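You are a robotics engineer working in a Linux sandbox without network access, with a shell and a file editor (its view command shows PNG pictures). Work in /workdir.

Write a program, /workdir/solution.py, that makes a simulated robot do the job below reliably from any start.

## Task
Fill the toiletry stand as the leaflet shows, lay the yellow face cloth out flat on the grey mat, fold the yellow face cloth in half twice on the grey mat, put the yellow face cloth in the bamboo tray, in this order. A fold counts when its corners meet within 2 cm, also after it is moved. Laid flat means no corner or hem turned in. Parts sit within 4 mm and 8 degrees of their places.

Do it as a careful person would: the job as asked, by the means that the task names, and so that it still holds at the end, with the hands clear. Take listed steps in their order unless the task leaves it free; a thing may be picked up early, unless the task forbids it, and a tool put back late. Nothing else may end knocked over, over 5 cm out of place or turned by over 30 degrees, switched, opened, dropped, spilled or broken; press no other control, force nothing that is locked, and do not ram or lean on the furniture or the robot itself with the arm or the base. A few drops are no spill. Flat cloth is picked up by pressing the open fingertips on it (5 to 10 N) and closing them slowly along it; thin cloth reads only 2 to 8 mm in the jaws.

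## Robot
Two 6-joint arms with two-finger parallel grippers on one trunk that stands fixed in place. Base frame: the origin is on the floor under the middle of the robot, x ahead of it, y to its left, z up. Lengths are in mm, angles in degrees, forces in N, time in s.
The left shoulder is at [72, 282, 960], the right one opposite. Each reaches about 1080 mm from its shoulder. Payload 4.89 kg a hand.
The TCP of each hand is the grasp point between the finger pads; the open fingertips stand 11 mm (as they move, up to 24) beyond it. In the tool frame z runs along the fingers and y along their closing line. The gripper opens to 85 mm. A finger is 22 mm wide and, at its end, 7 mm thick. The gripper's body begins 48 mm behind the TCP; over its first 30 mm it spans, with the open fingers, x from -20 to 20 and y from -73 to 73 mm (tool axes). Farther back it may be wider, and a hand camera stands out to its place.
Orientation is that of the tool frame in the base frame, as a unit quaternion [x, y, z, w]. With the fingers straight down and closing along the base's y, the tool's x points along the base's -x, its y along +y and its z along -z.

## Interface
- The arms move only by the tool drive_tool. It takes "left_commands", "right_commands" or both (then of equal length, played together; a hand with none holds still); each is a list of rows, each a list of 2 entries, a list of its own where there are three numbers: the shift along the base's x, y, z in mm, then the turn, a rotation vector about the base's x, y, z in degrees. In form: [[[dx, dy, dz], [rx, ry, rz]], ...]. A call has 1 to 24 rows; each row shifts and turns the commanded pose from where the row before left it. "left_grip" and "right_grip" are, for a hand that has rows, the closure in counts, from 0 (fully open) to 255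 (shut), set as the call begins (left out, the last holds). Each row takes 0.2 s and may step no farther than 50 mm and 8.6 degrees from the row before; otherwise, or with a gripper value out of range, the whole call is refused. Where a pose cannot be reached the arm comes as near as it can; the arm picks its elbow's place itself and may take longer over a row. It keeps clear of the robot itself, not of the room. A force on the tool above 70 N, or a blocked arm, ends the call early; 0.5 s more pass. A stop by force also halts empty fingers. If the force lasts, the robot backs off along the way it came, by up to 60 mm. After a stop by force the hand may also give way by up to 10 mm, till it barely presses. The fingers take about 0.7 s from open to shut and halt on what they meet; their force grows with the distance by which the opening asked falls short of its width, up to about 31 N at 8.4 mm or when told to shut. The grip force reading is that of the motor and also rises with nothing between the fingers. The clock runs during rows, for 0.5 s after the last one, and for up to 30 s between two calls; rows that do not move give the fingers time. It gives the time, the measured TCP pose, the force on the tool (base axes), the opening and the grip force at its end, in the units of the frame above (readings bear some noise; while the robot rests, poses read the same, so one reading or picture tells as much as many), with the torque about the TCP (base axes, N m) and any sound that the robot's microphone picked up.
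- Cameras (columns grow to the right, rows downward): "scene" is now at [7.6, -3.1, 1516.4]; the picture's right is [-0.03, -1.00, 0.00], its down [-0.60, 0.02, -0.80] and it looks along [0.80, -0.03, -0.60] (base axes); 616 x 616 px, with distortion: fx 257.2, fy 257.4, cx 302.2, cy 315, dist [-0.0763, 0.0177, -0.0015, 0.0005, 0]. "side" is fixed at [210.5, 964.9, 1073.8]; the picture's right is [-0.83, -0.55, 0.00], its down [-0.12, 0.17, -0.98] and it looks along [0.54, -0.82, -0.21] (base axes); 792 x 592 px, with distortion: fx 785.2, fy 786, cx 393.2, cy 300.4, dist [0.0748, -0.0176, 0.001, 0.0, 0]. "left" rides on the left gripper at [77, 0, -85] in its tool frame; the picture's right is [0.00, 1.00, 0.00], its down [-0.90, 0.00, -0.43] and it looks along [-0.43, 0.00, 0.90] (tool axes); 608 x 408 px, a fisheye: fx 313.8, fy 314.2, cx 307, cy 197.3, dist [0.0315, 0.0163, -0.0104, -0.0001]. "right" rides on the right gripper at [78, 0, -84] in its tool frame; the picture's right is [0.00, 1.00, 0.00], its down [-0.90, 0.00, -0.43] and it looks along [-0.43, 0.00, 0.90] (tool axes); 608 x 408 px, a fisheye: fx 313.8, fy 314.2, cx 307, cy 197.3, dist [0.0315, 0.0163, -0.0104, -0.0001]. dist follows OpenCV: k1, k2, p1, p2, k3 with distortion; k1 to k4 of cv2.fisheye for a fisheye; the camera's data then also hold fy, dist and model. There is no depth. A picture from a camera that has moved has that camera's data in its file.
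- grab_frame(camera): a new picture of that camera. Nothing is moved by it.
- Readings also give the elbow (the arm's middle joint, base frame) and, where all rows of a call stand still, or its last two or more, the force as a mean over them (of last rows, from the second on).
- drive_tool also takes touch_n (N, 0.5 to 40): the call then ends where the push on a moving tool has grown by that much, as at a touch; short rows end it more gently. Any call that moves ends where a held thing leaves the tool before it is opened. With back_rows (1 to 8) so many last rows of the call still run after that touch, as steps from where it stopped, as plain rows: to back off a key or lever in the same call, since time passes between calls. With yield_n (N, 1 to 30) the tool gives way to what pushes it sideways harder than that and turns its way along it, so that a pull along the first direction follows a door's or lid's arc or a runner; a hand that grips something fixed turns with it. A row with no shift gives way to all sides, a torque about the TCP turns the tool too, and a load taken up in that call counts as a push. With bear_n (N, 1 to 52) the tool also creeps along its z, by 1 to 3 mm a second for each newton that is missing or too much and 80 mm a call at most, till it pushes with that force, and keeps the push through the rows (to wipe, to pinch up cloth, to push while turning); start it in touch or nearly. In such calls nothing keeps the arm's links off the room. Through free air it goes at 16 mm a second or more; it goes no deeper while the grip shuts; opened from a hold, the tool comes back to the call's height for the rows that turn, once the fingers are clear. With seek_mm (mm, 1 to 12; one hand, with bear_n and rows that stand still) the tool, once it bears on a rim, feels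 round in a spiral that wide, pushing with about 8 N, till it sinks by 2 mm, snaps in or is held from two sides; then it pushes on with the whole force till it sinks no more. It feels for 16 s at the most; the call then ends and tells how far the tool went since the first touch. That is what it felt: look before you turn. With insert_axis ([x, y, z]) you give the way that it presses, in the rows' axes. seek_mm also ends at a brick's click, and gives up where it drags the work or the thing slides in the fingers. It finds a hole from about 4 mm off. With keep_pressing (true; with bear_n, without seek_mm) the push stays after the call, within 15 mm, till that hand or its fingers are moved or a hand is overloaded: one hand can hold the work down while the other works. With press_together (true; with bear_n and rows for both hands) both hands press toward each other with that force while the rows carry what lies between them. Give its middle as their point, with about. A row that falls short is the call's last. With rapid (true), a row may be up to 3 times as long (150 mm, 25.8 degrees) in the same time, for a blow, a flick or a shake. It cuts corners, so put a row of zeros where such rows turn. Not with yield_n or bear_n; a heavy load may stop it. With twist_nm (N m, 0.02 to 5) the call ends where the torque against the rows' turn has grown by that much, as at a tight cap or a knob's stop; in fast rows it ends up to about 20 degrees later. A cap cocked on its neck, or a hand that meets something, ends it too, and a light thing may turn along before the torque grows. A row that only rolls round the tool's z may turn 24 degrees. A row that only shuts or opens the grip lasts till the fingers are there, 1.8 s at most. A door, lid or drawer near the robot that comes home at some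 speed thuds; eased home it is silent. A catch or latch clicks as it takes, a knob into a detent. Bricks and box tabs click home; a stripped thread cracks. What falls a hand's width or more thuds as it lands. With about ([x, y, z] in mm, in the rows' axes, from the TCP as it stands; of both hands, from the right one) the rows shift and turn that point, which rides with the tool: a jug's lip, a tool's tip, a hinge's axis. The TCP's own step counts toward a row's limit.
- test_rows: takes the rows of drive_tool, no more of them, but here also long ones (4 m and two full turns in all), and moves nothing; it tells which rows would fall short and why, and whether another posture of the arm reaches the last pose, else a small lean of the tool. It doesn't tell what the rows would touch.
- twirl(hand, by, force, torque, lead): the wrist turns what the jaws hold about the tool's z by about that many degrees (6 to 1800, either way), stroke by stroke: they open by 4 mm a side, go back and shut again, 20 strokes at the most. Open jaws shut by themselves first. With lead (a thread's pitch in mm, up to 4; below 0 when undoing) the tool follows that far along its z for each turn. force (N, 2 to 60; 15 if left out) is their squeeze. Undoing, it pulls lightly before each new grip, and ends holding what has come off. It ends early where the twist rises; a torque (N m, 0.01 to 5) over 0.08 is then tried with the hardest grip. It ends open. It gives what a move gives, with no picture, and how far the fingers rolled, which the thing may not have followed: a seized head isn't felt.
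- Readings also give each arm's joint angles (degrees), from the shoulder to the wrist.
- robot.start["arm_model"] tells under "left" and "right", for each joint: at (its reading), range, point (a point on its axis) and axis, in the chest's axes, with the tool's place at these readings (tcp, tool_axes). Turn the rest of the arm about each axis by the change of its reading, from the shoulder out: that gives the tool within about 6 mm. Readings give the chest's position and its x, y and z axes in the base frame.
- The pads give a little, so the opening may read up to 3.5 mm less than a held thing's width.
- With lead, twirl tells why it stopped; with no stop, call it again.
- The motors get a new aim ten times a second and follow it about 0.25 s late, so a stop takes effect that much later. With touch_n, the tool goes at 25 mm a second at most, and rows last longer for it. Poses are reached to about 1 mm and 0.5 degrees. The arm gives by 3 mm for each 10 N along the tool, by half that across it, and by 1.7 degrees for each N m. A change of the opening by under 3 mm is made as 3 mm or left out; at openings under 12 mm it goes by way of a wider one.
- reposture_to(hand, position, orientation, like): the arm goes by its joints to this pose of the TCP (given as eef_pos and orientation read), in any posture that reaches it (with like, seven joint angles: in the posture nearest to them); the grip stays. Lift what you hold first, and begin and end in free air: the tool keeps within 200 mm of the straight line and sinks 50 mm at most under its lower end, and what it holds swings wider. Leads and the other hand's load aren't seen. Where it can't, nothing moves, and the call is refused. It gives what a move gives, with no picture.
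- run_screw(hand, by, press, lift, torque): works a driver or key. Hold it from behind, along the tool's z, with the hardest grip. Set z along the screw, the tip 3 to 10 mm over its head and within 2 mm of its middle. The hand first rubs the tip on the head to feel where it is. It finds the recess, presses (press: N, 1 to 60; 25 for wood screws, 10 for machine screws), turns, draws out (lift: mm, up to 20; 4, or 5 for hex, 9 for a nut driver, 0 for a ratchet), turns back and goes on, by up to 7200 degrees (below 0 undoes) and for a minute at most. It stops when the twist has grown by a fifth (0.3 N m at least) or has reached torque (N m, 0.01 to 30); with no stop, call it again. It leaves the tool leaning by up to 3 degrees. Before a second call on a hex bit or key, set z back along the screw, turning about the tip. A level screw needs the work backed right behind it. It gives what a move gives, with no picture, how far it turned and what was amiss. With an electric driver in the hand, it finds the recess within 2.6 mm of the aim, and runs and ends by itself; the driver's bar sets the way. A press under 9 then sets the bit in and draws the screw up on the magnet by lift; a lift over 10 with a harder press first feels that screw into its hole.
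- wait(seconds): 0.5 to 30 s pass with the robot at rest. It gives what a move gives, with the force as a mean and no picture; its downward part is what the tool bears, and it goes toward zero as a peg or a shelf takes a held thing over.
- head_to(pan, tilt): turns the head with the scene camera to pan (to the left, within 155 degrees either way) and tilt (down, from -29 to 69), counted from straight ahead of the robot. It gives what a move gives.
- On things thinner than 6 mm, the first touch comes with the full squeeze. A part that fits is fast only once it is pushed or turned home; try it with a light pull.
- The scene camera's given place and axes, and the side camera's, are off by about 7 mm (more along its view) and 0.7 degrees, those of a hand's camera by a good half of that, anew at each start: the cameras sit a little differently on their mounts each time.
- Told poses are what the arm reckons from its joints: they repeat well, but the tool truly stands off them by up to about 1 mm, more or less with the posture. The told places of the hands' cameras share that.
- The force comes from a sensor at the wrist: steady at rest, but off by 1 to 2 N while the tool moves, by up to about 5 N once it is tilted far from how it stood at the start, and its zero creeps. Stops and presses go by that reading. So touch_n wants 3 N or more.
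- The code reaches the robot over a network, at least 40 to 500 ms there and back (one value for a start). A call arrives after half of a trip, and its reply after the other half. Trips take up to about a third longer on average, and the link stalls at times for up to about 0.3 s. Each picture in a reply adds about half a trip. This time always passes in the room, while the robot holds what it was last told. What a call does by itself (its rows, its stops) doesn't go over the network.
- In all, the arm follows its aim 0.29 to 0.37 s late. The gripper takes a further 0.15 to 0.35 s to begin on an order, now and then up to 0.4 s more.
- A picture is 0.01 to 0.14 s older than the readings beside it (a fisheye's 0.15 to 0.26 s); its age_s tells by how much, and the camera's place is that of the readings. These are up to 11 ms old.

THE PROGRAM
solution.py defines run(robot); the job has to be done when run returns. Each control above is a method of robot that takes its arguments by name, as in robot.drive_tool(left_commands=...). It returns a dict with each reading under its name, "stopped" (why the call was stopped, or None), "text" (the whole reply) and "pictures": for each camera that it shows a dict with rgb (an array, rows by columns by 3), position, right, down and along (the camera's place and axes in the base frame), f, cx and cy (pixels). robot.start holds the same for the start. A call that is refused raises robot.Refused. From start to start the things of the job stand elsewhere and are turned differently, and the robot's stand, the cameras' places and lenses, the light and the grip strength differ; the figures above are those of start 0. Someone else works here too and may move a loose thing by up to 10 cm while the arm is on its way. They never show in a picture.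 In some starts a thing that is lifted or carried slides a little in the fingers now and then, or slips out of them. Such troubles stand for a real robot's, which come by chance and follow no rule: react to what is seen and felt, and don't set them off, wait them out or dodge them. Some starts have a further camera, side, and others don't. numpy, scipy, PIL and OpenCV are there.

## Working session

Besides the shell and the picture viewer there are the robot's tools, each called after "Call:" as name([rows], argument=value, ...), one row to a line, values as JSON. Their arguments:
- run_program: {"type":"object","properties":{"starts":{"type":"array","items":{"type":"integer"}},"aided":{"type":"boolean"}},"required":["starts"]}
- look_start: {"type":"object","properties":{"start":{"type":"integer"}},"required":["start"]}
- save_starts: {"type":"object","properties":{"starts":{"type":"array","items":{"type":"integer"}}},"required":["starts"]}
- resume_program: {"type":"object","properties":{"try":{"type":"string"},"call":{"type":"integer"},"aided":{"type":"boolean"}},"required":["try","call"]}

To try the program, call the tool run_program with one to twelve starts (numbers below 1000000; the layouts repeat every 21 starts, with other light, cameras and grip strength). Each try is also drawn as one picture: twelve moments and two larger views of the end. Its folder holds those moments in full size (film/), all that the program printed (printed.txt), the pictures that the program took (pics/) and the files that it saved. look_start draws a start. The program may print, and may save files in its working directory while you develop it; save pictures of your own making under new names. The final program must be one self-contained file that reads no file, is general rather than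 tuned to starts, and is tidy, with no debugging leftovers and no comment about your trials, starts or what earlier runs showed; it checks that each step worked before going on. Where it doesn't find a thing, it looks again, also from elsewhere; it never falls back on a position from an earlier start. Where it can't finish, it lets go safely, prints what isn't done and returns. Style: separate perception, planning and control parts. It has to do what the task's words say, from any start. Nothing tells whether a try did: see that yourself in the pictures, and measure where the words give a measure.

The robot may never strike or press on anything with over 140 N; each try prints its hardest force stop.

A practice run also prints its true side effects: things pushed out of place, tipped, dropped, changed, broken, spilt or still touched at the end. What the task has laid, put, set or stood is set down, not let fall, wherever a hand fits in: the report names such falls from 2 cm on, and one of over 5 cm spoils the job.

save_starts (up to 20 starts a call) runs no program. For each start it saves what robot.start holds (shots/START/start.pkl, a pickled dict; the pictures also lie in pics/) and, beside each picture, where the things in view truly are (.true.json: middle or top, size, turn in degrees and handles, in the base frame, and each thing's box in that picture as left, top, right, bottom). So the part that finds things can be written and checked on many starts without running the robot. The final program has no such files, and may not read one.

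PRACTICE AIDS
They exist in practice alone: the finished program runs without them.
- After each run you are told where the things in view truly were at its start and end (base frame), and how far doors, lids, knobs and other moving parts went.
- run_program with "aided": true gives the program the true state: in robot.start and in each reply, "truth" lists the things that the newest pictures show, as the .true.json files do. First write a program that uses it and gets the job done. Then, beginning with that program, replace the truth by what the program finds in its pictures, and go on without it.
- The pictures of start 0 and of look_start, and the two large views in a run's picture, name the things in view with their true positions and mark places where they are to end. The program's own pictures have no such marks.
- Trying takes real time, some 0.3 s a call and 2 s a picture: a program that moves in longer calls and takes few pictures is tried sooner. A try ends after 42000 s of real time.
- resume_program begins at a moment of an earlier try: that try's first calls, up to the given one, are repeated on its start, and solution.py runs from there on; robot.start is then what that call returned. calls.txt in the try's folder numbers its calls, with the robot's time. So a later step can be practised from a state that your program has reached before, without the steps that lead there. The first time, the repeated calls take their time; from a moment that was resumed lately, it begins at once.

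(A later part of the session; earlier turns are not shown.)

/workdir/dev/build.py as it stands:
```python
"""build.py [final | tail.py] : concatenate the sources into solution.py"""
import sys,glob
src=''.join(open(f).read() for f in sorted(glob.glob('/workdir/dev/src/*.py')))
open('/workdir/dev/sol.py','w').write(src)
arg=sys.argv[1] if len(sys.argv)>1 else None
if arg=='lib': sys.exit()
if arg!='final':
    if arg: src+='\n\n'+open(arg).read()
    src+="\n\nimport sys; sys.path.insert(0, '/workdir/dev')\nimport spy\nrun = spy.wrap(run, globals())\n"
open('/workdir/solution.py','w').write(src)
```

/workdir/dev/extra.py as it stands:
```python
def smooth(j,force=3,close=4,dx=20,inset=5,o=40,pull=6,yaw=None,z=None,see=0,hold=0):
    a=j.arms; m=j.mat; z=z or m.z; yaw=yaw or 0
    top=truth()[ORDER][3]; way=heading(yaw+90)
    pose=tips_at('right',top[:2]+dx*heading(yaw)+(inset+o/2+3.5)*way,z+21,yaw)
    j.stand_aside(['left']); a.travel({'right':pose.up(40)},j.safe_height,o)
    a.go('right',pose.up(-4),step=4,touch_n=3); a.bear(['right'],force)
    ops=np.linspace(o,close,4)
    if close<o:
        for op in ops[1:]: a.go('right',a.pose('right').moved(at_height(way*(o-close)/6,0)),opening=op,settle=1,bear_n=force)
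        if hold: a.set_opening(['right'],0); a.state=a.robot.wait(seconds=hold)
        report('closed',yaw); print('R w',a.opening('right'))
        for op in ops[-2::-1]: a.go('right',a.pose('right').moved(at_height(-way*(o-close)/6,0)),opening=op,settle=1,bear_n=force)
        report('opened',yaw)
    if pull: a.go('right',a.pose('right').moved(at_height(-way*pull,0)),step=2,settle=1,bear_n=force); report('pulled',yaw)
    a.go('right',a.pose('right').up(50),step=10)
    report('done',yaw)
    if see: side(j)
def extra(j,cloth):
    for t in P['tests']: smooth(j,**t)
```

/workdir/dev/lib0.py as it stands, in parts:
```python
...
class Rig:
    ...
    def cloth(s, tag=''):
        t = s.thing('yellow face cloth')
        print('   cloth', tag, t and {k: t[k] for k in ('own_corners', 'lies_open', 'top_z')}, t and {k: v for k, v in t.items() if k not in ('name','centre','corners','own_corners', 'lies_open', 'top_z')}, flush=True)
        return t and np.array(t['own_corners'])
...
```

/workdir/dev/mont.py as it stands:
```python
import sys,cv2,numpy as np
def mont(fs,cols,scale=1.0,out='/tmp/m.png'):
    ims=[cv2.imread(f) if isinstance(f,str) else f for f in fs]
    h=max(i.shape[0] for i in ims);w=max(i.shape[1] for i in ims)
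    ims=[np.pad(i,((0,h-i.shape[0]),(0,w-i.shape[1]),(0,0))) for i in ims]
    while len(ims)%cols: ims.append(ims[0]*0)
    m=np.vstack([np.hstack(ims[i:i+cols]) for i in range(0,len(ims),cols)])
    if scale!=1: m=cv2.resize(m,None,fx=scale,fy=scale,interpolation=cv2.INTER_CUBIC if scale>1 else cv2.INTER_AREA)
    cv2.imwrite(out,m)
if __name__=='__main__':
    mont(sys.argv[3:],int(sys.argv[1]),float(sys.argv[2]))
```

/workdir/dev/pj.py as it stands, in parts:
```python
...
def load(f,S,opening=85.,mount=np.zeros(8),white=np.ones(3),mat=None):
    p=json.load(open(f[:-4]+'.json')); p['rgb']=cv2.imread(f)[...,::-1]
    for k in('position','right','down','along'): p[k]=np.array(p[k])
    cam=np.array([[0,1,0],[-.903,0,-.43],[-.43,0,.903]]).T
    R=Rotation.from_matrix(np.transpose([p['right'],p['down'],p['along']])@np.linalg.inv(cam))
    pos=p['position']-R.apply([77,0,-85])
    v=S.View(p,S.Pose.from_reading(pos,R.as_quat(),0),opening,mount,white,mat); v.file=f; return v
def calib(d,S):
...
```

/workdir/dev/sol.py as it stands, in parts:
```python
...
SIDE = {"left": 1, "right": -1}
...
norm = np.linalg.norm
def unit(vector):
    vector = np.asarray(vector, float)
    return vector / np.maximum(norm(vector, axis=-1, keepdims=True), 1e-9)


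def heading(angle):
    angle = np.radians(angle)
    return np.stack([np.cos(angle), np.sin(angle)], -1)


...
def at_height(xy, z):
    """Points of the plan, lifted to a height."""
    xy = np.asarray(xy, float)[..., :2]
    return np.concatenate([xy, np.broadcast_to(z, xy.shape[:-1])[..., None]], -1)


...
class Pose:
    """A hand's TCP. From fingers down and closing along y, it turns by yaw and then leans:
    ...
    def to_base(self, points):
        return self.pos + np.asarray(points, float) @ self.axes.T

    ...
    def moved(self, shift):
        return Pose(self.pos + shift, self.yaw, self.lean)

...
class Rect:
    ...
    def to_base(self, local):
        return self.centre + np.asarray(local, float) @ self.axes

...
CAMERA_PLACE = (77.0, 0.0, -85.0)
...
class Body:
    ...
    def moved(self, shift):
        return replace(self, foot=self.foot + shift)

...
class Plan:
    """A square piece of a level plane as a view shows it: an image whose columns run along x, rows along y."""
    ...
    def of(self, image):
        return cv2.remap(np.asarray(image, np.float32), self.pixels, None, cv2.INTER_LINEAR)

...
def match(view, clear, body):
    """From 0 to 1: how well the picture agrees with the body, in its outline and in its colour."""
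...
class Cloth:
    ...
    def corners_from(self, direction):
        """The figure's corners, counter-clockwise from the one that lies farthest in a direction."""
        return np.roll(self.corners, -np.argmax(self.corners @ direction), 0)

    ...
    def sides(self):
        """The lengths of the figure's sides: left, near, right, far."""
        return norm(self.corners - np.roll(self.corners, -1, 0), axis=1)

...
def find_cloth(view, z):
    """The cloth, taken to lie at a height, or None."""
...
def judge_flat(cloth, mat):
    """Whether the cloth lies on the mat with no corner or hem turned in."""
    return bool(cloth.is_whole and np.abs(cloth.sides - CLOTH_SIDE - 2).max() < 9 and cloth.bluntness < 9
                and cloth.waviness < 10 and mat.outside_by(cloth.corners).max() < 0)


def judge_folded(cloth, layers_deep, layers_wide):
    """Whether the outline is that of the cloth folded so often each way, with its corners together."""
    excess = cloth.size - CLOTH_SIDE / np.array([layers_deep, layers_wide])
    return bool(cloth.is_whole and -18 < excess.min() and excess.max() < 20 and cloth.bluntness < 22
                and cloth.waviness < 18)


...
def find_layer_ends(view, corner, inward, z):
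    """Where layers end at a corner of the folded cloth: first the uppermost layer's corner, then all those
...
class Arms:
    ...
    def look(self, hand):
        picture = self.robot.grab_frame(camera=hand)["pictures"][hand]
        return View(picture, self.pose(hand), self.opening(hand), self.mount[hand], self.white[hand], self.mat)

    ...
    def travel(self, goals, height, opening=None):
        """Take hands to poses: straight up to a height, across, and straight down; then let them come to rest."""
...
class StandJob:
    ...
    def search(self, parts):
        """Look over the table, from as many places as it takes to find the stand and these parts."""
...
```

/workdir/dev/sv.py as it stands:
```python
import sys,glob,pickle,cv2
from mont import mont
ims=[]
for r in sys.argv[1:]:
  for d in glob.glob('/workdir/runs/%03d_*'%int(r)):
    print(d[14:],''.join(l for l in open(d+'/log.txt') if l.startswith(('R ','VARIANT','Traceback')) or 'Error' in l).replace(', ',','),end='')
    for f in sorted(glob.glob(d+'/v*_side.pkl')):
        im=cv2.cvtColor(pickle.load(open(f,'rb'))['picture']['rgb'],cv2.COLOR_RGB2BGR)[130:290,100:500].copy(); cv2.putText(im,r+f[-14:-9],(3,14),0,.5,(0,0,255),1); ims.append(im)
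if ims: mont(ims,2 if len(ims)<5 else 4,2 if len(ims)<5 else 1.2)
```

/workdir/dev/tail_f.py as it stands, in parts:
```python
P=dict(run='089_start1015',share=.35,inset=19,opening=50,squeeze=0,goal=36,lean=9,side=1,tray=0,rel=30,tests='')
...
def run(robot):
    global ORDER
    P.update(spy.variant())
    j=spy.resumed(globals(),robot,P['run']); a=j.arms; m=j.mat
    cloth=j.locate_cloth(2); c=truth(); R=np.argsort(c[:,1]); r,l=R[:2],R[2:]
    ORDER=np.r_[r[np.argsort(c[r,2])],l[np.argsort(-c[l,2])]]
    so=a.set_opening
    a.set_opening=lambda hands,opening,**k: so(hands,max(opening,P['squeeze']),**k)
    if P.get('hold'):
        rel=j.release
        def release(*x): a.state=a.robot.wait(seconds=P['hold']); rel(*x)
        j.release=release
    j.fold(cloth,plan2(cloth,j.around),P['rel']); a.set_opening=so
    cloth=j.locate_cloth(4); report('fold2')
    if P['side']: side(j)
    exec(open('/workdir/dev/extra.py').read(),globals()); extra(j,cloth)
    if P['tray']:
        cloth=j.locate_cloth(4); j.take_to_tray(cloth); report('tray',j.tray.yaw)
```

Call:
resume_program(try="089_start1015", call=245, aided=true)

```text
start 1015: the program ran to its end; ended at 512 s after 17 calls; force stops 0; side effects: none; picture: runs/104_start1015/film.png
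truly, at the start (base frame, mm): toiletry stand middle [804.0, 232.0, 751.0], turned -90.0 degrees; footed soap dish middle [676.0, 327.0, 756.0], turned -68.0 degrees; shampoo bottle middle [663.0, 450.0, 782.0], turned -62.0 degrees; shower gel bottle middle [953.0, 510.0, 782.0], turned 20.0 degrees; lotion bottle middle [804.0, 388.0, 782.0], turned 113.0 degrees; tooth mug middle [955.0, 427.0, 777.0], turned -175.0 degrees; round guest soap middle [981.0, 315.0, 750.0], turned 171.0 degrees; yellow face cloth middle [974.0, -349.0, 759.0], its own corners [[1036.0, -261.0, 743.0], [1017.0, -404.0, 743.0], [976.0, -454.0, 743.0], [857.0, -269.0, 748.0]], 35% lying open; grey mat top [785.0, 0.0, 743.0], turned -90.0 degrees; bamboo tray top [713.0, -356.0, 746.0], turned -87.0 degrees; bamboo tray middle [713.0, -356.0, 753.0], turned -87.0 degrees
truly, at the end (base frame, mm): toiletry stand middle [805.0, 232.0, 751.0], turned -90.0 degrees; footed soap dish middle [690.0, 232.0, 762.0], turned -47.0 degrees; shampoo bottle middle [756.0, 232.0, 788.0], turned -79.0 degrees; shower gel bottle middle [809.0, 232.0, 788.0], turned 1.0 degrees; lotion bottle middle [865.0, 232.0, 788.0], turned 102.0 degrees; tooth mug middle [926.0, 232.0, 783.0], turned -144.0 degrees; round guest soap middle [690.0, 233.0, 782.0], turned 131.0 degrees; yellow face cloth middle [725.0, -79.0, 756.0], its own corners [[665.0, -142.0, 773.0], [660.0, -154.0, 756.0], [662.0, -148.0, 751.0], [659.0, -142.0, 746.0]], 28% lying open; grey mat top [785.0, 0.0, 743.0], turned -90.0 degrees; bamboo tray top [713.0, -356.0, 746.0], turned -87.0 degrees; bamboo tray middle [713.0, -356.0, 753.0], turned -87.0 degrees
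```

```bash
cd /workdir/dev; python3 sv.py 102 103 104; grep -v '   >' ../runs/102_*/log.txt | cut -c1-150 | tail -28
```

```text
102_start1015 VARIANT {'side': 0,'share': 0.62}
R fold2   xy 14 3d 29 [[3,-7,5],[6,-6,11],[2,7,28]] z0 746 top 779
103_start1015 VARIANT {'side': 0,'squeeze': 13}
R fold2   xy  8 3d 26 [[3,-7,5],[-1,-5,10],[3,1,26]] z0 746 top 778
104_start1015 VARIANT {'side': 0,'inset': 12,'goal': 29}
R fold2   xy 13 3d 28 [[3,-6,5],[1,-12,10],[6,0,27]] z0 746 top 778
      C [[658, 145, 746], [654, 134, 759], [663, -152, 754], [660, -145, 746]] 0.53 763
VARIANT {'side': 0, 'share': 0.62}
[1] locate_cloth t=482 L[ 674.9   10.4 1117.2] y0 l[6 0] F[0 0 0] w85.1 g0 R[ 585.4 -429.1 1043.6] y0 l[0 0] F[0 0 0] w85.1 g0
[2] look left locate_cloth
[3] pinch t=485 L[747.7 130.5 822.1] y0 l[ 0 -9] F[1 0 1] w50.4 g0
[4] look left pinch
[5] pinch t=488 L[747.7 130.5 776.7] y1 l[ 0 -9] F[0 0 0] w50.4 g0 touch_n=7.0
[6] pinch t=490 L[748.  129.3 768.7] y1 l[ 0 -9] F[0 1 2] w50.4 g0 bear_n=7.0
[7] pinch t=491 L[748.1 128.9 768.4] y1 l[ 0 -9] F[-3  2  7] w50.4 g1 bear_n=7.0
[8] pinch t=492 L[747.8 122.4 769.4] y0 l[ 0 -9] F[-1  4  7] w39.2 g2 bear_n=7.0
[9] pinch t=493 L[748.4 114.5 770. ] y1 l[ 0 -9] F[-2  2  6] w26.8 g1 bear_n=7.0
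      C [[664, 144, 746], [658, 134, 763], [663, -152, 754], [660, -145, 746]] 0.51 780
[10] pinch t=494 L[748.5 107.9 771.2] y0 l[ 0 -9] F[1 4 7] w14.3 g1 bear_n=7.0
      C [[668, 142, 746], [661, 131, 772], [663, -152, 754], [660, -145, 746]] 0.49 781
[11] pinch t=500 L[748.9 107.2 771.3] y0 l[ 0 -9] F[-1  2  8] w8.8 g14
[12] pinch t=502 L[747.8 107.  782. ] y0 l[ 0 -9] F[0 0 1] w7.7 g11
      C [[671, 141, 746], [659, 127, 781], [663, -152, 754], [660, -145, 746]] 0.49 792
[13] lead t=506 L[ 747.4 -118.1  785.4] y1 l[ 8 24] F[0 2 0] w7.7 g11
      C [[675, -69, 769], [671, -151, 757], [663, -152, 752], [660, -145, 746]] 0.27 796
[14] release t=508 L[ 747.3 -118.2  784.6] y1 l[ 8 24] F[ 0  1 -1] w29.7 g0
      C [[662, -138, 772], [668, -152, 757], [663, -152, 751], [660, -145, 746]] 0.27 795
[15] release t=510 L[ 739.1 -142.   903.9] y1 l[12 20] F[-1  0 -1] w29.7 g0
      C [[662, -138, 774], [666, -151, 757], [663, -152, 751], [660, -145, 746]] 0.28 779
[16] locate_cloth t=512 L[ 674.9    9.  1118.9] y0 l[6 0] F[0 0 0] w85.1 g0 R[ 585.3 -430.  1042.7] y-0 l[0 0] F[0 0 0] w85.1 g0
[17] look left locate_cloth
R fold2   xy 14 3d 29 [[3, -7, 5], [6, -6, 11], [2, 7, 28]] z0 746 top 779
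END
```

```bash
cd /workdir/dev; cat > curl.py <<'E'
import sys,glob,numpy as np,re
rows=[]
for r in sys.argv[1:]:
  for d in sorted(glob.glob('/workdir/runs/%03d_*'%int(r))):
    try: L=open(d+'/log.txt').read().splitlines()
    except: continue
    c=None; flat=None; st=None; name=None
    for l in L:
        if l.startswith('      C'):
            c=np.array(eval(l[8:l.rindex(']')+1]))
        m=re.match(r'\[\d+\] (\w+)',l)
        if m:
            if st is not None and name: st[name]=c
            name=m[1]
            if st is not None and name=='lead': st['tip']=float(re.search(r'L\[\s*(\S+)\s+(\S+)',l)[2]); st['w']=re.search(r' w(\S+)',l)[1]
            if st is not None and name=='pinch' and 'L[' in l: st['ptip']=float(re.search(r'L\[\s*(\S+)\s+(\S+)',l)[2])
        if '> judge_flat True' in l: flat=c
        if '> plan_second_fold' in l: st={'half':c}
        if '> judge_folded' in l and st is not None:
            if 'release' in st and 'lead' in st and flat is not None and np.ptp(c[:,:2],axis=0).max()<30:
                h=st['half']; R=np.argsort(h[:,1]); rr,ll=R[:2],R[2:]
                t=ll[np.argmin(flat[ll,0])]; u=ll[np.argmax(flat[ll,0])]; b=rr[np.argmin(flat[rr,0])]
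                rows.append((c[t,2]-c[b,2],d[14:],'flatz',flat[t,2]-746,'half u-t',(h[u]-h[t]).tolist(),'lifted',[int(st['pinch'][t,1]-st['ptip']),int(st['pinch'][t,2]-746)],'lead t',int(st['lead'][t,1]-st['tip']),'u',int(st['lead'][u,1]-st['tip']),'w',st['w'],'z3',c[u,2]-c[b,2],'zb',c[b,2]-746))
            st=None
for r in sorted(rows): print(*r)
E
python3 curl.py 79 82 89 | sed 's/_start/:/'
```

```text
15 089:1103 flatz 11 half u-t [1, -4, 5] lifted [26, 15] lead t 32 u 1 w 11.6 z3 15 zb 0
16 089:1031 flatz 13 half u-t [2, -1, 6] lifted [25, 14] lead t 34 u 4 w 9.9 z3 11 zb 0
16 089:1045 flatz 15 half u-t [-2, -7, 4] lifted [30, 9] lead t 37 u -18 w 9.1 z3 9 zb 0
17 089:1028 flatz 3 half u-t [1, -10, 13] lifted [8, 13] lead t 23 u 14 w 7.5 z3 7 zb 0
17 089:1103 flatz 11 half u-t [-6, -7, 2] lifted [28, 13] lead t 37 u -16 w 8.1 z3 11 zb 0
18 089:1055 flatz 12 half u-t [-3, -10, 6] lifted [27, 6] lead t 39 u -17 w 7.1 z3 6 zb 0
18 089:1084 flatz 3 half u-t [0, -9, 12] lifted [23, 11] lead t 35 u 5 w 10.3 z3 10 zb 1
18 089:1084 flatz 7 half u-t [-3, -7, 6] lifted [22, 15] lead t 30 u 4 w 11.8 z3 12 zb 0
18 089:1098 flatz 0 half u-t [-2, -3, 6] lifted [21, 13] lead t 26 u 0 w 11.3 z3 12 zb 0
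18 089:1103 flatz 0 half u-t [-5, -10, 11] lifted [25, 16] lead t 34 u 0 w 12.4 z3 11 zb 1
18 089:1103 flatz 14 half u-t [-5, -6, 2] lifted [26, 18] lead t 33 u 0 w 11.1 z3 13 zb 0
18 089:1133 flatz 0 half u-t [-1, -6, 14] lifted [20, 14] lead t 21 u 1 w 10.5 z3 11 zb 0
19 089:1049 flatz 0 half u-t [6, -4, 12] lifted [24, 16] lead t 31 u 2 w 14.5 z3 10 zb 3
19 089:1084 flatz 0 half u-t [0, -7, 15] lifted [12, 8] lead t 24 u 16 w 8.0 z3 12 zb 1
19 089:1133 flatz 0 half u-t [2, -10, 18] lifted [23, 14] lead t 29 u -24 w 6.8 z3 9 zb 0
20 089:1028 flatz 0 half u-t [-4, -10, 12] lifted [26, 12] lead t 34 u -15 w 10.9 z3 12 zb 0
21 089:1049 flatz 11 half u-t [-1, -7, 5] lifted [25, 8] lead t 32 u -25 w 7.1 z3 14 zb 1
22 089:1028 flatz 12 half u-t [-3, -7, 4] lifted [18, 25] lead t 25 u 11 w 8.2 z3 10 zb 0
23 089:1070 flatz 0 half u-t [-9, -12, 12] lifted [13, 12] lead t 23 u -16 w 7.6 z3 11 zb 0
23 089:1073 flatz 0 half u-t [-1, -4, 14] lifted [9, 14] lead t 17 u 4 w 10.5 z3 11 zb 0
24 089:1049 flatz 0 half u-t [-6, -7, 6] lifted [22, 10] lead t 15 u 6 w 12.1 z3 12 zb 0
24 089:1084 flatz 0 half u-t [-8, -11, 12] lifted [18, 9] lead t 29 u -16 w 6.5 z3 10 zb 0
24 089:1098 flatz 0 half u-t [-5, -12, 9] lifted [20, 8] lead t 31 u -25 w 11.3 z3 11 zb 0
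24 089:1133 flatz 0 half u-t [-7, -8, 12] lifted [21, 11] lead t 29 u -30 w 6.8 z3 10 zb 0
26 089:1015 flatz 0 half u-t [-4, -11, 13] lifted [19, 8] lead t 35 u -13 w 6.4 z3 10 zb 0
27 089:1055 flatz 0 half u-t [-2, -8, 10] lifted [27, 8] lead t 35 u -3 w 12.7 z3 12 zb 0
28 089:1049 flatz 0 half u-t [-2, -8, 5] lifted [26, 17] lead t 26 u -4 w 12.1 z3 13 zb 0
```

```bash
cd /workdir/dev; cat > queue.txt <<E
side=0,inset=0,goal=18
side=0,inset=3,goal=20,lean=22
side=0,inset=6,goal=24,lean=13
E
```

```text
(no output)
```

Call:
resume_program(try="089_start1015", call=245, aided=true)

```text
start 1015: the program ran to its end; ended at 510 s after 17 calls; force stops 0; side effects: none; picture: runs/105_start1015/film.png
truly, at the start (base frame, mm): toiletry stand middle [804.0, 232.0, 751.0], turned -90.0 degrees; footed soap dish middle [676.0, 327.0, 756.0], turned -68.0 degrees; shampoo bottle middle [663.0, 450.0, 782.0], turned -62.0 degrees; shower gel bottle middle [953.0, 510.0, 782.0], turned 20.0 degrees; lotion bottle middle [804.0, 388.0, 782.0], turned 113.0 degrees; tooth mug middle [955.0, 427.0, 777.0], turned -175.0 degrees; round guest soap middle [981.0, 315.0, 750.0], turned 171.0 degrees; yellow face cloth middle [974.0, -349.0, 759.0], its own corners [[1036.0, -261.0, 743.0], [1017.0, -404.0, 743.0], [976.0, -454.0, 743.0], [857.0, -269.0, 748.0]], 35% lying open; grey mat top [785.0, 0.0, 743.0], turned -90.0 degrees; bamboo tray top [713.0, -356.0, 746.0], turned -87.0 degrees; bamboo tray middle [713.0, -356.0, 753.0], turned -87.0 degrees
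truly, at the end (base frame, mm): toiletry stand middle [805.0, 232.0, 751.0], turned -90.0 degrees; footed soap dish middle [690.0, 232.0, 762.0], turned -47.0 degrees; shampoo bottle middle [756.0, 232.0, 788.0], turned -79.0 degrees; shower gel bottle middle [809.0, 232.0, 788.0], turned 1.0 degrees; lotion bottle middle [865.0, 232.0, 788.0], turned 102.0 degrees; tooth mug middle [926.0, 232.0, 783.0], turned -144.0 degrees; round guest soap middle [690.0, 233.0, 782.0], turned 131.0 degrees; yellow face cloth middle [725.0, -77.0, 755.0], its own corners [[667.0, -136.0, 772.0], [658.0, -149.0, 756.0], [663.0, -152.0, 752.0], [660.0, -145.0, 746.0]], 28% lying open; grey mat top [785.0, 0.0, 743.0], turned -90.0 degrees; bamboo tray top [713.0, -356.0, 746.0], turned -87.0 degrees; bamboo tray middle [713.0, -356.0, 753.0], turned -87.0 degrees
```

Call:
resume_program(try="089_start1015", call=245, aided=true)

```text
start 1015: the program ran to its end; ended at 510 s after 18 calls; force stops 0; side effects: none; picture: runs/106_start1015/film.png
truly, at the start (base frame, mm): toiletry stand middle [804.0, 232.0, 751.0], turned -90.0 degrees; footed soap dish middle [676.0, 327.0, 756.0], turned -68.0 degrees; shampoo bottle middle [663.0, 450.0, 782.0], turned -62.0 degrees; shower gel bottle middle [953.0, 510.0, 782.0], turned 20.0 degrees; lotion bottle middle [804.0, 388.0, 782.0], turned 113.0 degrees; tooth mug middle [955.0, 427.0, 777.0], turned -175.0 degrees; round guest soap middle [981.0, 315.0, 750.0], turned 171.0 degrees; yellow face cloth middle [974.0, -349.0, 759.0], its own corners [[1036.0, -261.0, 743.0], [1017.0, -404.0, 743.0], [976.0, -454.0, 743.0], [857.0, -269.0, 748.0]], 35% lying open; grey mat top [785.0, 0.0,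 743.0], turned -90.0 degrees; bamboo tray top [713.0, -356.0, 746.0], turned -87.0 degrees; bamboo tray middle [713.0, -356.0, 753.0], turned -87.0 degrees
truly, at the end (base frame, mm): toiletry stand middle [805.0, 232.0, 751.0], turned -90.0 degrees; footed soap dish middle [689.0, 233.0, 762.0], turned -49.0 degrees; shampoo bottle middle [756.0, 232.0, 788.0], turned -79.0 degrees; shower gel bottle middle [809.0, 232.0, 788.0], turned 1.0 degrees; lotion bottle middle [865.0, 232.0, 788.0], turned 102.0 degrees; tooth mug middle [926.0, 232.0, 783.0], turned -144.0 degrees; round guest soap middle [689.0, 234.0, 782.0], turned 129.0 degrees; yellow face cloth middle [715.0, -53.0, 754.0], its own corners [[614.0, 36.0, 746.0], [662.0, -142.0, 758.0], [663.0, -152.0, 752.0], [660.0, -145.0, 746.0]], 36% lying open; grey mat top [785.0, 0.0, 743.0], turned -90.0 degrees; bamboo tray top [713.0, -356.0, 746.0], turned -87.0 degrees; bamboo tray middle [713.0, -356.0, 753.0], turned -87.0 degrees
```

Call:
resume_program(try="089_start1015", call=245, aided=true)

```text
start 1015: the program ran to its end; ended at 509 s after 17 calls; force stops 0; side effects: none; picture: runs/107_start1015/film.png
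truly, at the start (base frame, mm): toiletry stand middle [804.0, 232.0, 751.0], turned -90.0 degrees; footed soap dish middle [676.0, 327.0, 756.0], turned -68.0 degrees; shampoo bottle middle [663.0, 450.0, 782.0], turned -62.0 degrees; shower gel bottle middle [953.0, 510.0, 782.0], turned 20.0 degrees; lotion bottle middle [804.0, 388.0, 782.0], turned 113.0 degrees; tooth mug middle [955.0, 427.0, 777.0], turned -175.0 degrees; round guest soap middle [981.0, 315.0, 750.0], turned 171.0 degrees; yellow face cloth middle [974.0, -349.0, 759.0], its own corners [[1036.0, -261.0, 743.0], [1017.0, -404.0, 743.0], [976.0, -454.0, 743.0], [857.0, -269.0, 748.0]], 35% lying open; grey mat top [785.0, 0.0, 743.0], turned -90.0 degrees; bamboo tray top [713.0, -356.0, 746.0], turned -87.0 degrees; bamboo tray middle [713.0, -356.0, 753.0], turned -87.0 degrees
truly, at the end (base frame, mm): toiletry stand middle [805.0, 232.0, 751.0], turned -90.0 degrees; footed soap dish middle [690.0, 232.0, 762.0], turned -47.0 degrees; shampoo bottle middle [756.0, 232.0, 788.0], turned -79.0 degrees; shower gel bottle middle [809.0, 232.0, 788.0], turned 1.0 degrees; lotion bottle middle [865.0, 232.0, 788.0], turned 102.0 degrees; tooth mug middle [926.0, 232.0, 783.0], turned -144.0 degrees; round guest soap middle [690.0, 233.0, 782.0], turned 131.0 degrees; yellow face cloth middle [725.0, -73.0, 755.0], its own corners [[664.0, -128.0, 769.0], [657.0, -141.0, 757.0], [663.0, -152.0, 752.0], [660.0, -145.0, 746.0]], 28% lying open; grey mat top [785.0, 0.0, 743.0], turned -90.0 degrees; bamboo tray top [713.0, -356.0, 746.0], turned -87.0 degrees; bamboo tray middle [713.0, -356.0, 753.0], turned -87.0 degrees
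```

```bash
cd /workdir/dev; for r in 105 106 107; do python3 sv.py $r; grep -v '   >' ../runs/${r}_*/log.txt | cut -c1-110 | sed -n '/^\[10\]/,/^\[15\]/p'; done
```

```text
105_start1015 VARIANT {'side': 0,'inset': 0,'goal': 18}
R fold2   xy 16 3d 28 [[3,-7,6],[-2,-4,10],[7,9,26]] z0 746 top 778
[10] pinch t=495 L[709.2 126.3 771.4] y1 l[ 1 -9] F[0 6 8] w16.5 g7 bear_n=7.0
      C [[666, 144, 746], [660, 132, 765], [663, -152, 754], [660, -145, 746]] 0.51 768
[11] pinch t=497 L[710.1 126.2 774.2] y1 l[ 1 -9] F[ 0  3 13] w6.8 g28
      C [[670, 142, 746], [659, 131, 770], [663, -152, 754], [660, -145, 746]] 0.51 770
[12] pinch t=499 L[708.5 125.1 782.2] y1 l[ 0 -9] F[1 1 0] w4.0 g41
      C [[666, 142, 755], [657, 127, 778], [663, -152, 754], [660, -145, 746]] 0.51 779
[13] lead t=504 L[ 710.  -140.1  785.4] y0 l[ 6 25] F[-1  1  2] w4.4 g41
      C [[675, -126, 785], [660, -144, 772], [664, -152, 751], [660, -145, 746]] 0.27 785
[14] release t=505 L[ 709.9 -140.1  784.4] y0 l[ 6 25] F[-1 -1 -1] w30.4 g0
      C [[667, -135, 773], [659, -149, 761], [664, -152, 752], [660, -145, 746]] 0.27 780
[15] release t=507 L[ 704.7 -164.7  904.9] y0 l[10 21] F[0 0 0] w30.4 g0
106_start1015 VARIANT {'side': 0,'inset': 3,'goal': 20,'lean': 22}
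R fold2   xy 194 3d 194 [[3,-7,6],[2,3,12],[-46,181,0]] z0 746 top 783
[10] pinch t=495 L[708.8 131.9 775.5] y1 l[  0 -22] F[1 3 1] w27.3 g0 bear_n=7.0
      C [[662, 143, 746], [655, 132, 759], [663, -152, 754], [660, -145, 746]] 0.52 765
[11] pinch t=496 L[708.5 124.6 775.7] y1 l[  0 -22] F[0 1 2] w16.5 g0 bear_n=7.0
      C [[666, 136, 746], [657, 125, 760], [663, -152, 754], [660, -145, 746]] 0.5 766
[12] pinch t=497 L[708.8 124.1 777.1] y1 l[  1 -22] F[0 0 6] w3.5 g41
      C [[668, 135, 746], [658, 125, 766], [663, -152, 754], [660, -145, 746]] 0.5 770
[13] pinch t=499 L[708.4 124.9 789.4] y1 l[  1 -22] F[0 1 0] w2.9 g41
      C [[664, 135, 762], [656, 125, 775], [663, -152, 754], [660, -145, 746]] 0.5 777
[14] lead t=504 L[ 711.  -138.8  785.2] y1 l[ 5 25] F[0 1 0] w2.4 g41
      C [[615, 38, 746], [661, -138, 763], [663, -152, 752], [660, -145, 746]] 0.35 778
[15] release t=505 L[ 711.  -138.8  785.1] y1 l[ 5 25] F[ 0  0 -1] w30.4 g0
107_start1015 VARIANT {'side': 0,'inset': 6,'goal': 24,'lean': 13}
R fold2   xy 24 3d 29 [[3,-7,6],[-3,4,11],[4,17,23]] z0 746 top 784
[10] pinch t=495 L[708.8 120.7 771.1] y1 l[  0 -13] F[1 4 5] w16.5 g5 bear_n=7.0
      C [[667, 139, 746], [660, 130, 763], [663, -152, 754], [660, -145, 746]] 0.5 767
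[11] pinch t=496 L[710.2 120.  775.1] y1 l[  0 -13] F[ 4  1 12] w5.9 g26
      C [[670, 138, 746], [658, 125, 767], [663, -152, 754], [660, -145, 746]] 0.5 773
[12] pinch t=498 L[708.4 120.4 783.8] y1 l[  0 -13] F[0 1 0] w4.0 g41
      C [[664, 133, 767], [655, 123, 775], [663, -152, 754], [660, -145, 746]] 0.5 779
[13] lead t=503 L[ 710.7 -134.7  785.4] y1 l[ 5 26] F[0 0 0] w3.3 g41
      C [[667, -123, 778], [657, -138, 767], [663, -152, 752], [660, -145, 746]] 0.28 795
[14] release t=504 L[ 710.8 -134.6  785.5] y1 l[ 5 26] F[ 0 -1  0] w30.4 g0
      C [[665, -127, 771], [657, -141, 760], [663, -152, 752], [660, -145, 746]] 0.28 787
[15] release t=506 L[ 705.6 -160.7  904.6] y1 l[10 21] F[-1  0 -1] w29.9 g0
```

```bash
cd /workdir/dev; python3 - <<'E'
s=open('tail_f.py').read()
s=s.replace("    so=a.set_opening\n","""    def peek(c,back=130,h=35):
        pose=Pose(at_height(c-[back,0],j.mat.z+h),0,58*heading(0)); pose=pose.moved(pose.pos-pose.to_base(CAMERA_PLACE))
        def side(): a.travel({'right':pose},j.safe_height,85); a.look('right')
        side()
    if P.get('peek'): peek(c[l[0],:2]-[0,35])
    so=a.set_opening
""")
open('tail_f.py','w').write(s)
E
cat > queue.txt <<E
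side=1,inset=0,goal=14,peek=1,arc=((0.16, 30, -6), (0.25, 70, 10), (0.5, 100, 30), (0.8, 75, 50), (0.95, 45, 58), (1, 25, 60))
E
python3 build.py tail_f.py
```

```text
(no output)
```

Call:
resume_program(try="089_start1015", call=245, aided=true)

```text
start 1015: the program ran to its end; ended at 519 s after 24 calls; force stops 0; side effects: none; picture: runs/108_start1015/film.png
truly, at the start (base frame, mm): toiletry stand middle [804.0, 232.0, 751.0], turned -90.0 degrees; footed soap dish middle [676.0, 327.0, 756.0], turned -68.0 degrees; shampoo bottle middle [663.0, 450.0, 782.0], turned -62.0 degrees; shower gel bottle middle [953.0, 510.0, 782.0], turned 20.0 degrees; lotion bottle middle [804.0, 388.0, 782.0], turned 113.0 degrees; tooth mug middle [955.0, 427.0, 777.0], turned -175.0 degrees; round guest soap middle [981.0, 315.0, 750.0], turned 171.0 degrees; yellow face cloth middle [974.0, -349.0, 759.0], its own corners [[1036.0, -261.0, 743.0], [1017.0, -404.0, 743.0], [976.0, -454.0, 743.0], [857.0, -269.0, 748.0]], 35% lying open; grey mat top [785.0, 0.0, 743.0], turned -90.0 degrees; bamboo tray top [713.0, -356.0, 746.0], turned -87.0 degrees; bamboo tray middle [713.0, -356.0, 753.0], turned -87.0 degrees
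truly, at the end (base frame, mm): toiletry stand middle [805.0, 232.0, 751.0], turned -90.0 degrees; footed soap dish middle [690.0, 232.0, 762.0], turned -47.0 degrees; shampoo bottle middle [756.0, 232.0, 788.0], turned -79.0 degrees; shower gel bottle middle [809.0, 232.0, 788.0], turned 1.0 degrees; lotion bottle middle [865.0, 232.0, 788.0], turned 102.0 degrees; tooth mug middle [926.0, 232.0, 783.0], turned -144.0 degrees; round guest soap middle [690.0, 233.0, 782.0], turned 131.0 degrees; yellow face cloth middle [725.0, -78.0, 755.0], its own corners [[667.0, -136.0, 772.0], [659.0, -147.0, 757.0], [664.0, -152.0, 752.0], [660.0, -145.0, 746.0]], 28% lying open; grey mat top [785.0, 0.0, 743.0], turned -90.0 degrees; bamboo tray top [713.0, -356.0, 746.0], turned -87.0 degrees; bamboo tray middle [713.0, -356.0, 753.0], turned -87.0 degrees
```

```bash
cd /workdir/dev; for r in 108; do python3 sv.py $r; grep -v '   >' ../runs/${r}_*/log.txt | cut -c1-110 | sed -n '/^\[13\]/,/^\[18\]/p'; done
```

```text
108_start1015 VARIANT {'side': 1,'inset': 0,'goal': 14,'peek': 1,'arc': ((0.16,30,-6),(0.25,70,10),(0.5,100,30),(0.8,75,50),(0.95,45,58),(1,25,60))}
R fold2   xy 16 3d 28 [[4,-7,6],[-1,-2,11],[7,9,26]] z0 746 top 784
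[13] pinch t=504 L[709.3 127.2 771.6] y1 l[ 0 -9] F[0 4 7] w16.7 g5 bear_n=7.0
      C [[664, 144, 746], [658, 133, 763], [663, -152, 754], [660, -145, 746]] 0.51 768
[14] pinch t=506 L[710.9 125.8 774.4] y0 l[ 0 -9] F[ 2  2 13] w6.8 g27
      C [[670, 143, 746], [660, 131, 768], [663, -152, 754], [660, -145, 746]] 0.51 771
[15] pinch t=508 L[708.5 125.3 783. ] y0 l[ 0 -9] F[1 1 0] w4.0 g40
      C [[665, 140, 763], [655, 128, 774], [663, -152, 754], [660, -145, 746]] 0.51 780
[16] lead t=513 L[ 703.3 -148.5  784.5] y0 l[23 39] F[-1  1  0] w3.5 g41
      C [[672, -132, 783], [659, -141, 766], [663, -152, 751], [660, -145, 746]] 0.26 802
[17] release t=514 L[ 703.3 -148.5  784.7] y1 l[23 39] F[-1  0 -1] w29.7 g0
      C [[668, -135, 774], [659, -146, 759], [664, -153, 752], [660, -145, 746]] 0.27 786
[18] release t=516 L[ 689.3 -173.2  842.2] y0 l[24 38] F[-1  0 -1] w29.7 g0
```

View /tmp/m.png

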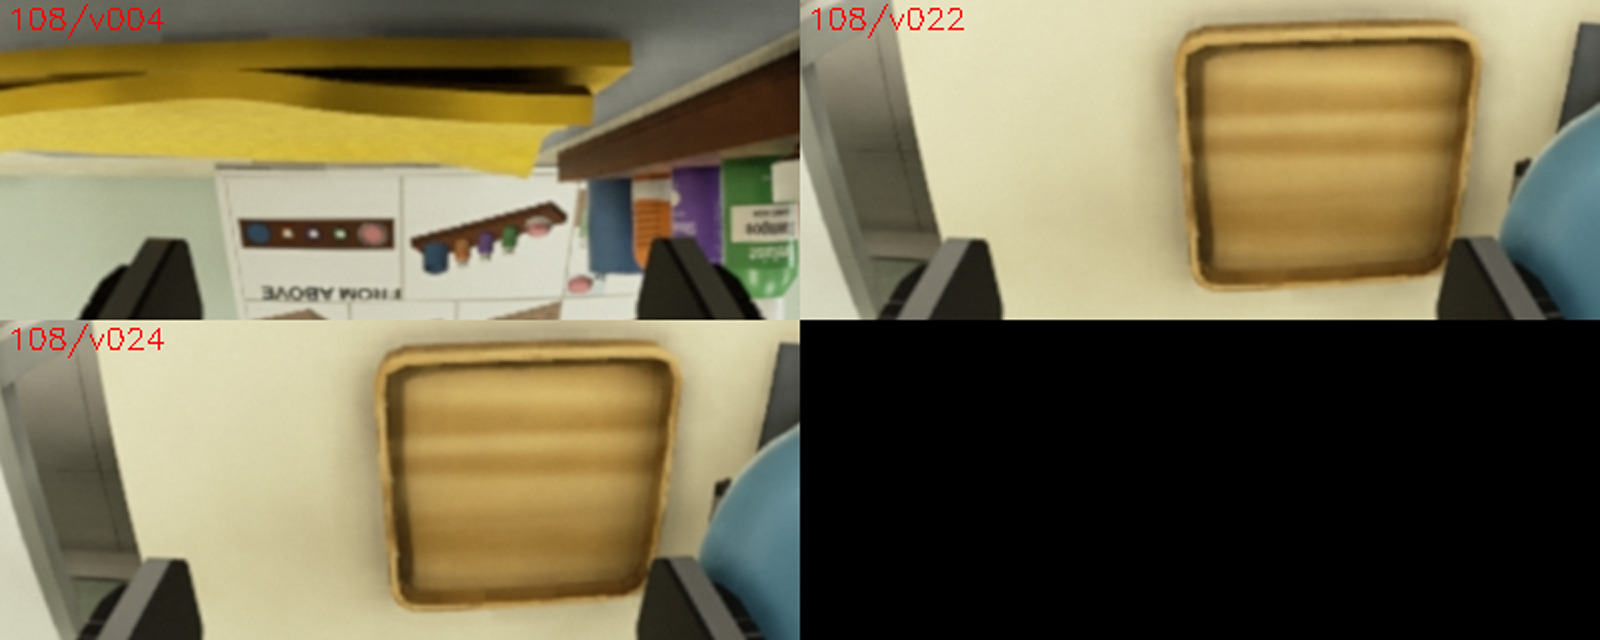

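```bash
cd /workdir/dev; python3 build.py final; cmp /workdir/solution.py final_098.py && echo restored; d=../runs/098_start140; ls $d $d/pics | head -14; ls $d/pics | wc -l; sed -n '400,404p' $d/calls.txt | cut -c1-200; f=$(ls $d/pics/*.json | sed -n 100p); cat $f | head -c 700; echo; cat pj.py
```

```text
restored
../runs/098_start140:
calls.txt
film
film.png
pics
printed.txt
solution.py

../runs/098_start140/pics:
000_left.json
000_left.png
000_right.json
000_right.png
000_scene.json
644
400 895.8 s drive_tool
401 900.5 s drive_tool
402 902.0 s drive_tool
403 904.1 s drive_tool
404 910.1 s drive_tool
{"position": [917.8, -10.0, 923.4], "right": [-0.9987, 0.0467, -0.02], "down": [0.0439, 0.9914, 0.1235], "along": [0.0256, 0.1224, -0.9921], "f": 313.8, "cx": 307.0, "cy": 197.3, "fy": 314.2, "dist": [0.0315, 0.0163, -0.0104, -0.0001], "model": "fisheye", "age_s": 0.199}
"""views from a run's pics/*.json (no spy log)"""
import json,glob,numpy as np,cv2
from scipy.spatial.transform import Rotation
def load(f,S,opening=85.,mount=np.zeros(8),white=np.ones(3),mat=None):
    p=json.load(open(f[:-4]+'.json')); p['rgb']=cv2.imread(f)[...,::-1]
    for k in('position','right','down','along'): p[k]=np.array(p[k])
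    cam=np.array([[0,1,0],[-.903,0,-.43],[-.43,0,.903]]).T
    R=Rotation.from_matrix(np.transpose([p['right'],p['down'],p['along']])@np.linalg.inv(cam))
    pos=p['position']-R.apply([77,0,-85])
    v=S.View(p,S.Pose.from_reading(pos,R.as_quat(),0),opening,mount,white,mat); v.file=f; return v
def calib(d,S):
    L=[f for f in sorted(glob.glob(d+'/pics/*_left.png'),key=lambda f:int(f.split('/')[-1].split('_')[0]))][1:]
    R=[f for f in sorted(glob.glob(d+'/pics/*_right.png'),key=lambda f:int(f.split('/')[-1].split('_')[0]))][1:]
    i=0
    while (mat:=S.find_mat(load(L[i],S))) is None: i+=1
    V={'left':[load(f,S) for f in L[i+1:i+7]],'right':[load(f,S) for f in R[:6]]}
    mat,mount=S.calibrate(V,mat); white={h:S.table_colour(V[h],mat) for h in V}
    return mat,mount,white,L[i+7:],R[6:]
```

```bash
cd /workdir/dev; cat > seq.py <<'E'
"""seq.py run_dir... : what the program saw at each step, from its pictures"""
import sys,json,numpy as np,cv2,pj,sol as S
from mont import mont
for d in sys.argv[1:]:
    mat,mount,white,L,R=pj.calib(d,S); out=[]; ims=[]; cloth=None; folds=0; n=0
    for f in sorted(L+R,key=lambda f:int(f.split('/')[-1].split('_')[0])):
        p=np.array(json.load(open(f[:-4]+'.json'))['position']); h='left' if 'left' in f else 'right'
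        al=np.array(json.load(open(f[:-4]+'.json'))['along'])
        if h=='left' and p[2]>1180 and abs(p[1]-mat.centre[1]-10)<8:
            v=pj.load(f,S,85,mount[h],white[h],mat); c=S.find_cloth(v,mat.z+3); n+=1; tag='.'
            if c is not None:
                c2,c4=S.find_cloth(v,mat.z+8),S.find_cloth(v,mat.z+18)
                if S.judge_flat(c,mat): tag=' F'
                elif S.judge_folded(c2,2,1): tag='H' if c2.sides[1]<297 else 'h(long)'; cloth=c2
                elif S.judge_folded(c4,2,2): tag='Q'; cloth=c4
                pl=S.Plan(v,mat.centre,220,mat.z,4.); im=np.dstack([pl.of(v.rgb[...,i]) for i in(2,1,0)]).astype(np.uint8).transpose(1,0,2)[::-1,::-1].copy()
                cv2.putText(im,tag.strip(' .'),(2,12),0,.45,(0,0,255),1); ims.append(im)
            out.append(tag); last=tag
        elif cloth is not None and al[2]<-.9 and abs(p[2]-cloth.z-155)<4 and np.linalg.norm(cloth.corners-p[:2],axis=1).min()<6:
            v=pj.load(f,S,85,mount[h],white[h],mat)
            corner,a,_,b=cloth.corners_from(p[:2]-cloth.centre); e=S.find_layer_ends(v,corner,S.unit(S.unit(a-corner)+S.unit(b-corner)),cloth.z)
            if e is None: out.append('(-)')
            elif last=='H': out.append('(%d,%d)'%tuple(((e-e[0])@(mat.axes*[[-1],[S.SIDE[h]]]).T).max(0).round()))
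            else: out.append('(%d)'%round(np.linalg.norm(e[:,None]-e,axis=2).max()))
        elif h=='right' and abs(p[2]-916)<5 and p[1]<mat.centre[1]-300 and p[0]<750: out.append('T')
    print(d[-3:],n,''.join(out),flush=True); mont(ims,14,out='/tmp/seq%s.png'%d[-3:])
E
python3 seq.py ../runs/098_start{140,136,141,139,146,147} > /tmp/a.txt & python3 seq.py ../runs/098_start{137,138,142,143,144,145} > /tmp/b.txt; wait; cat /tmp/a.txt /tmp/b.txt
```

```text
140 98 ... FH(0,7)(0,0)Q(14)T... FH(0,4)(0,0)Q(14)T.... FH(25,9).H... FH(0,8)(6,0)Q(10)T...HHH.... FH(0,6)(0,0)Q(12)T..... Fh(long).H... FH(0,6)(0,0)Q(10)T..... FH(0,7)(0,0)Q(11)T.... FH(8,1). FH(0,11)H.... FH(0,6)(0,0)Q(9)T............ Fh(long)H. FH(0,0)(0,0)Q(15)T
136 51 ... FH(0,5)(0,0)Q(13)T..... FH(0,5)(0,0)Q(13)..... FH(0,3)(0,0)Q(12).Q.. Fh(long)H. FH(0,8)(0,0)Q(16)TQ....... Fh(long)..H.. FH(0,10)(4,0)Q(5)T
141 42 .... FH(0,16)HHH..... FH(0,11)(0,0)Q(12)T... FH(0,6)(0,0)Q(14)T.... F.H. Fh(long)H..... FH(0,3)(0,0)Q(10)T
139 32 ... Fh(long)HH..... FH(0,3)(0,0)Q(15).............. FH(0,5)(0,0)Q(11)T
146 30 ... FH(0,8)(0,0)Q(12)T.......... FH(0,9)(0,0)Q(16)TQ....... FH(0,9)(0,0)Q(14)T
147 28 ... FH(0,9)(0,0)Q(13)T................... FH(0,8)(0,0)Q(9)T
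137 22 .... FH(16,0)...... FH(0,5)(0,0)Q(16)T.... FH(0,4)(0,0)Q(5)T
138 25 ... Fh(long).HH.H.. FH(0,14)H Fh(long)HH... FH(0,6)(0,0)Q(8)T
142 15 ..... FH(0,6)(0,0)Q(9)TQ... FH(0,13)(0,0)Q(10)T
143 14 ... FH(0,7)(0,0)Q(33)..... FH(0,8)(0,0)Q(14)T
144 16 ... FH(0,12)(0,0)Q(11)....... FH(0,9)(0,0)Q(3)T
145 9 ...... FH(0,12)(0,0)Q(2)T
```

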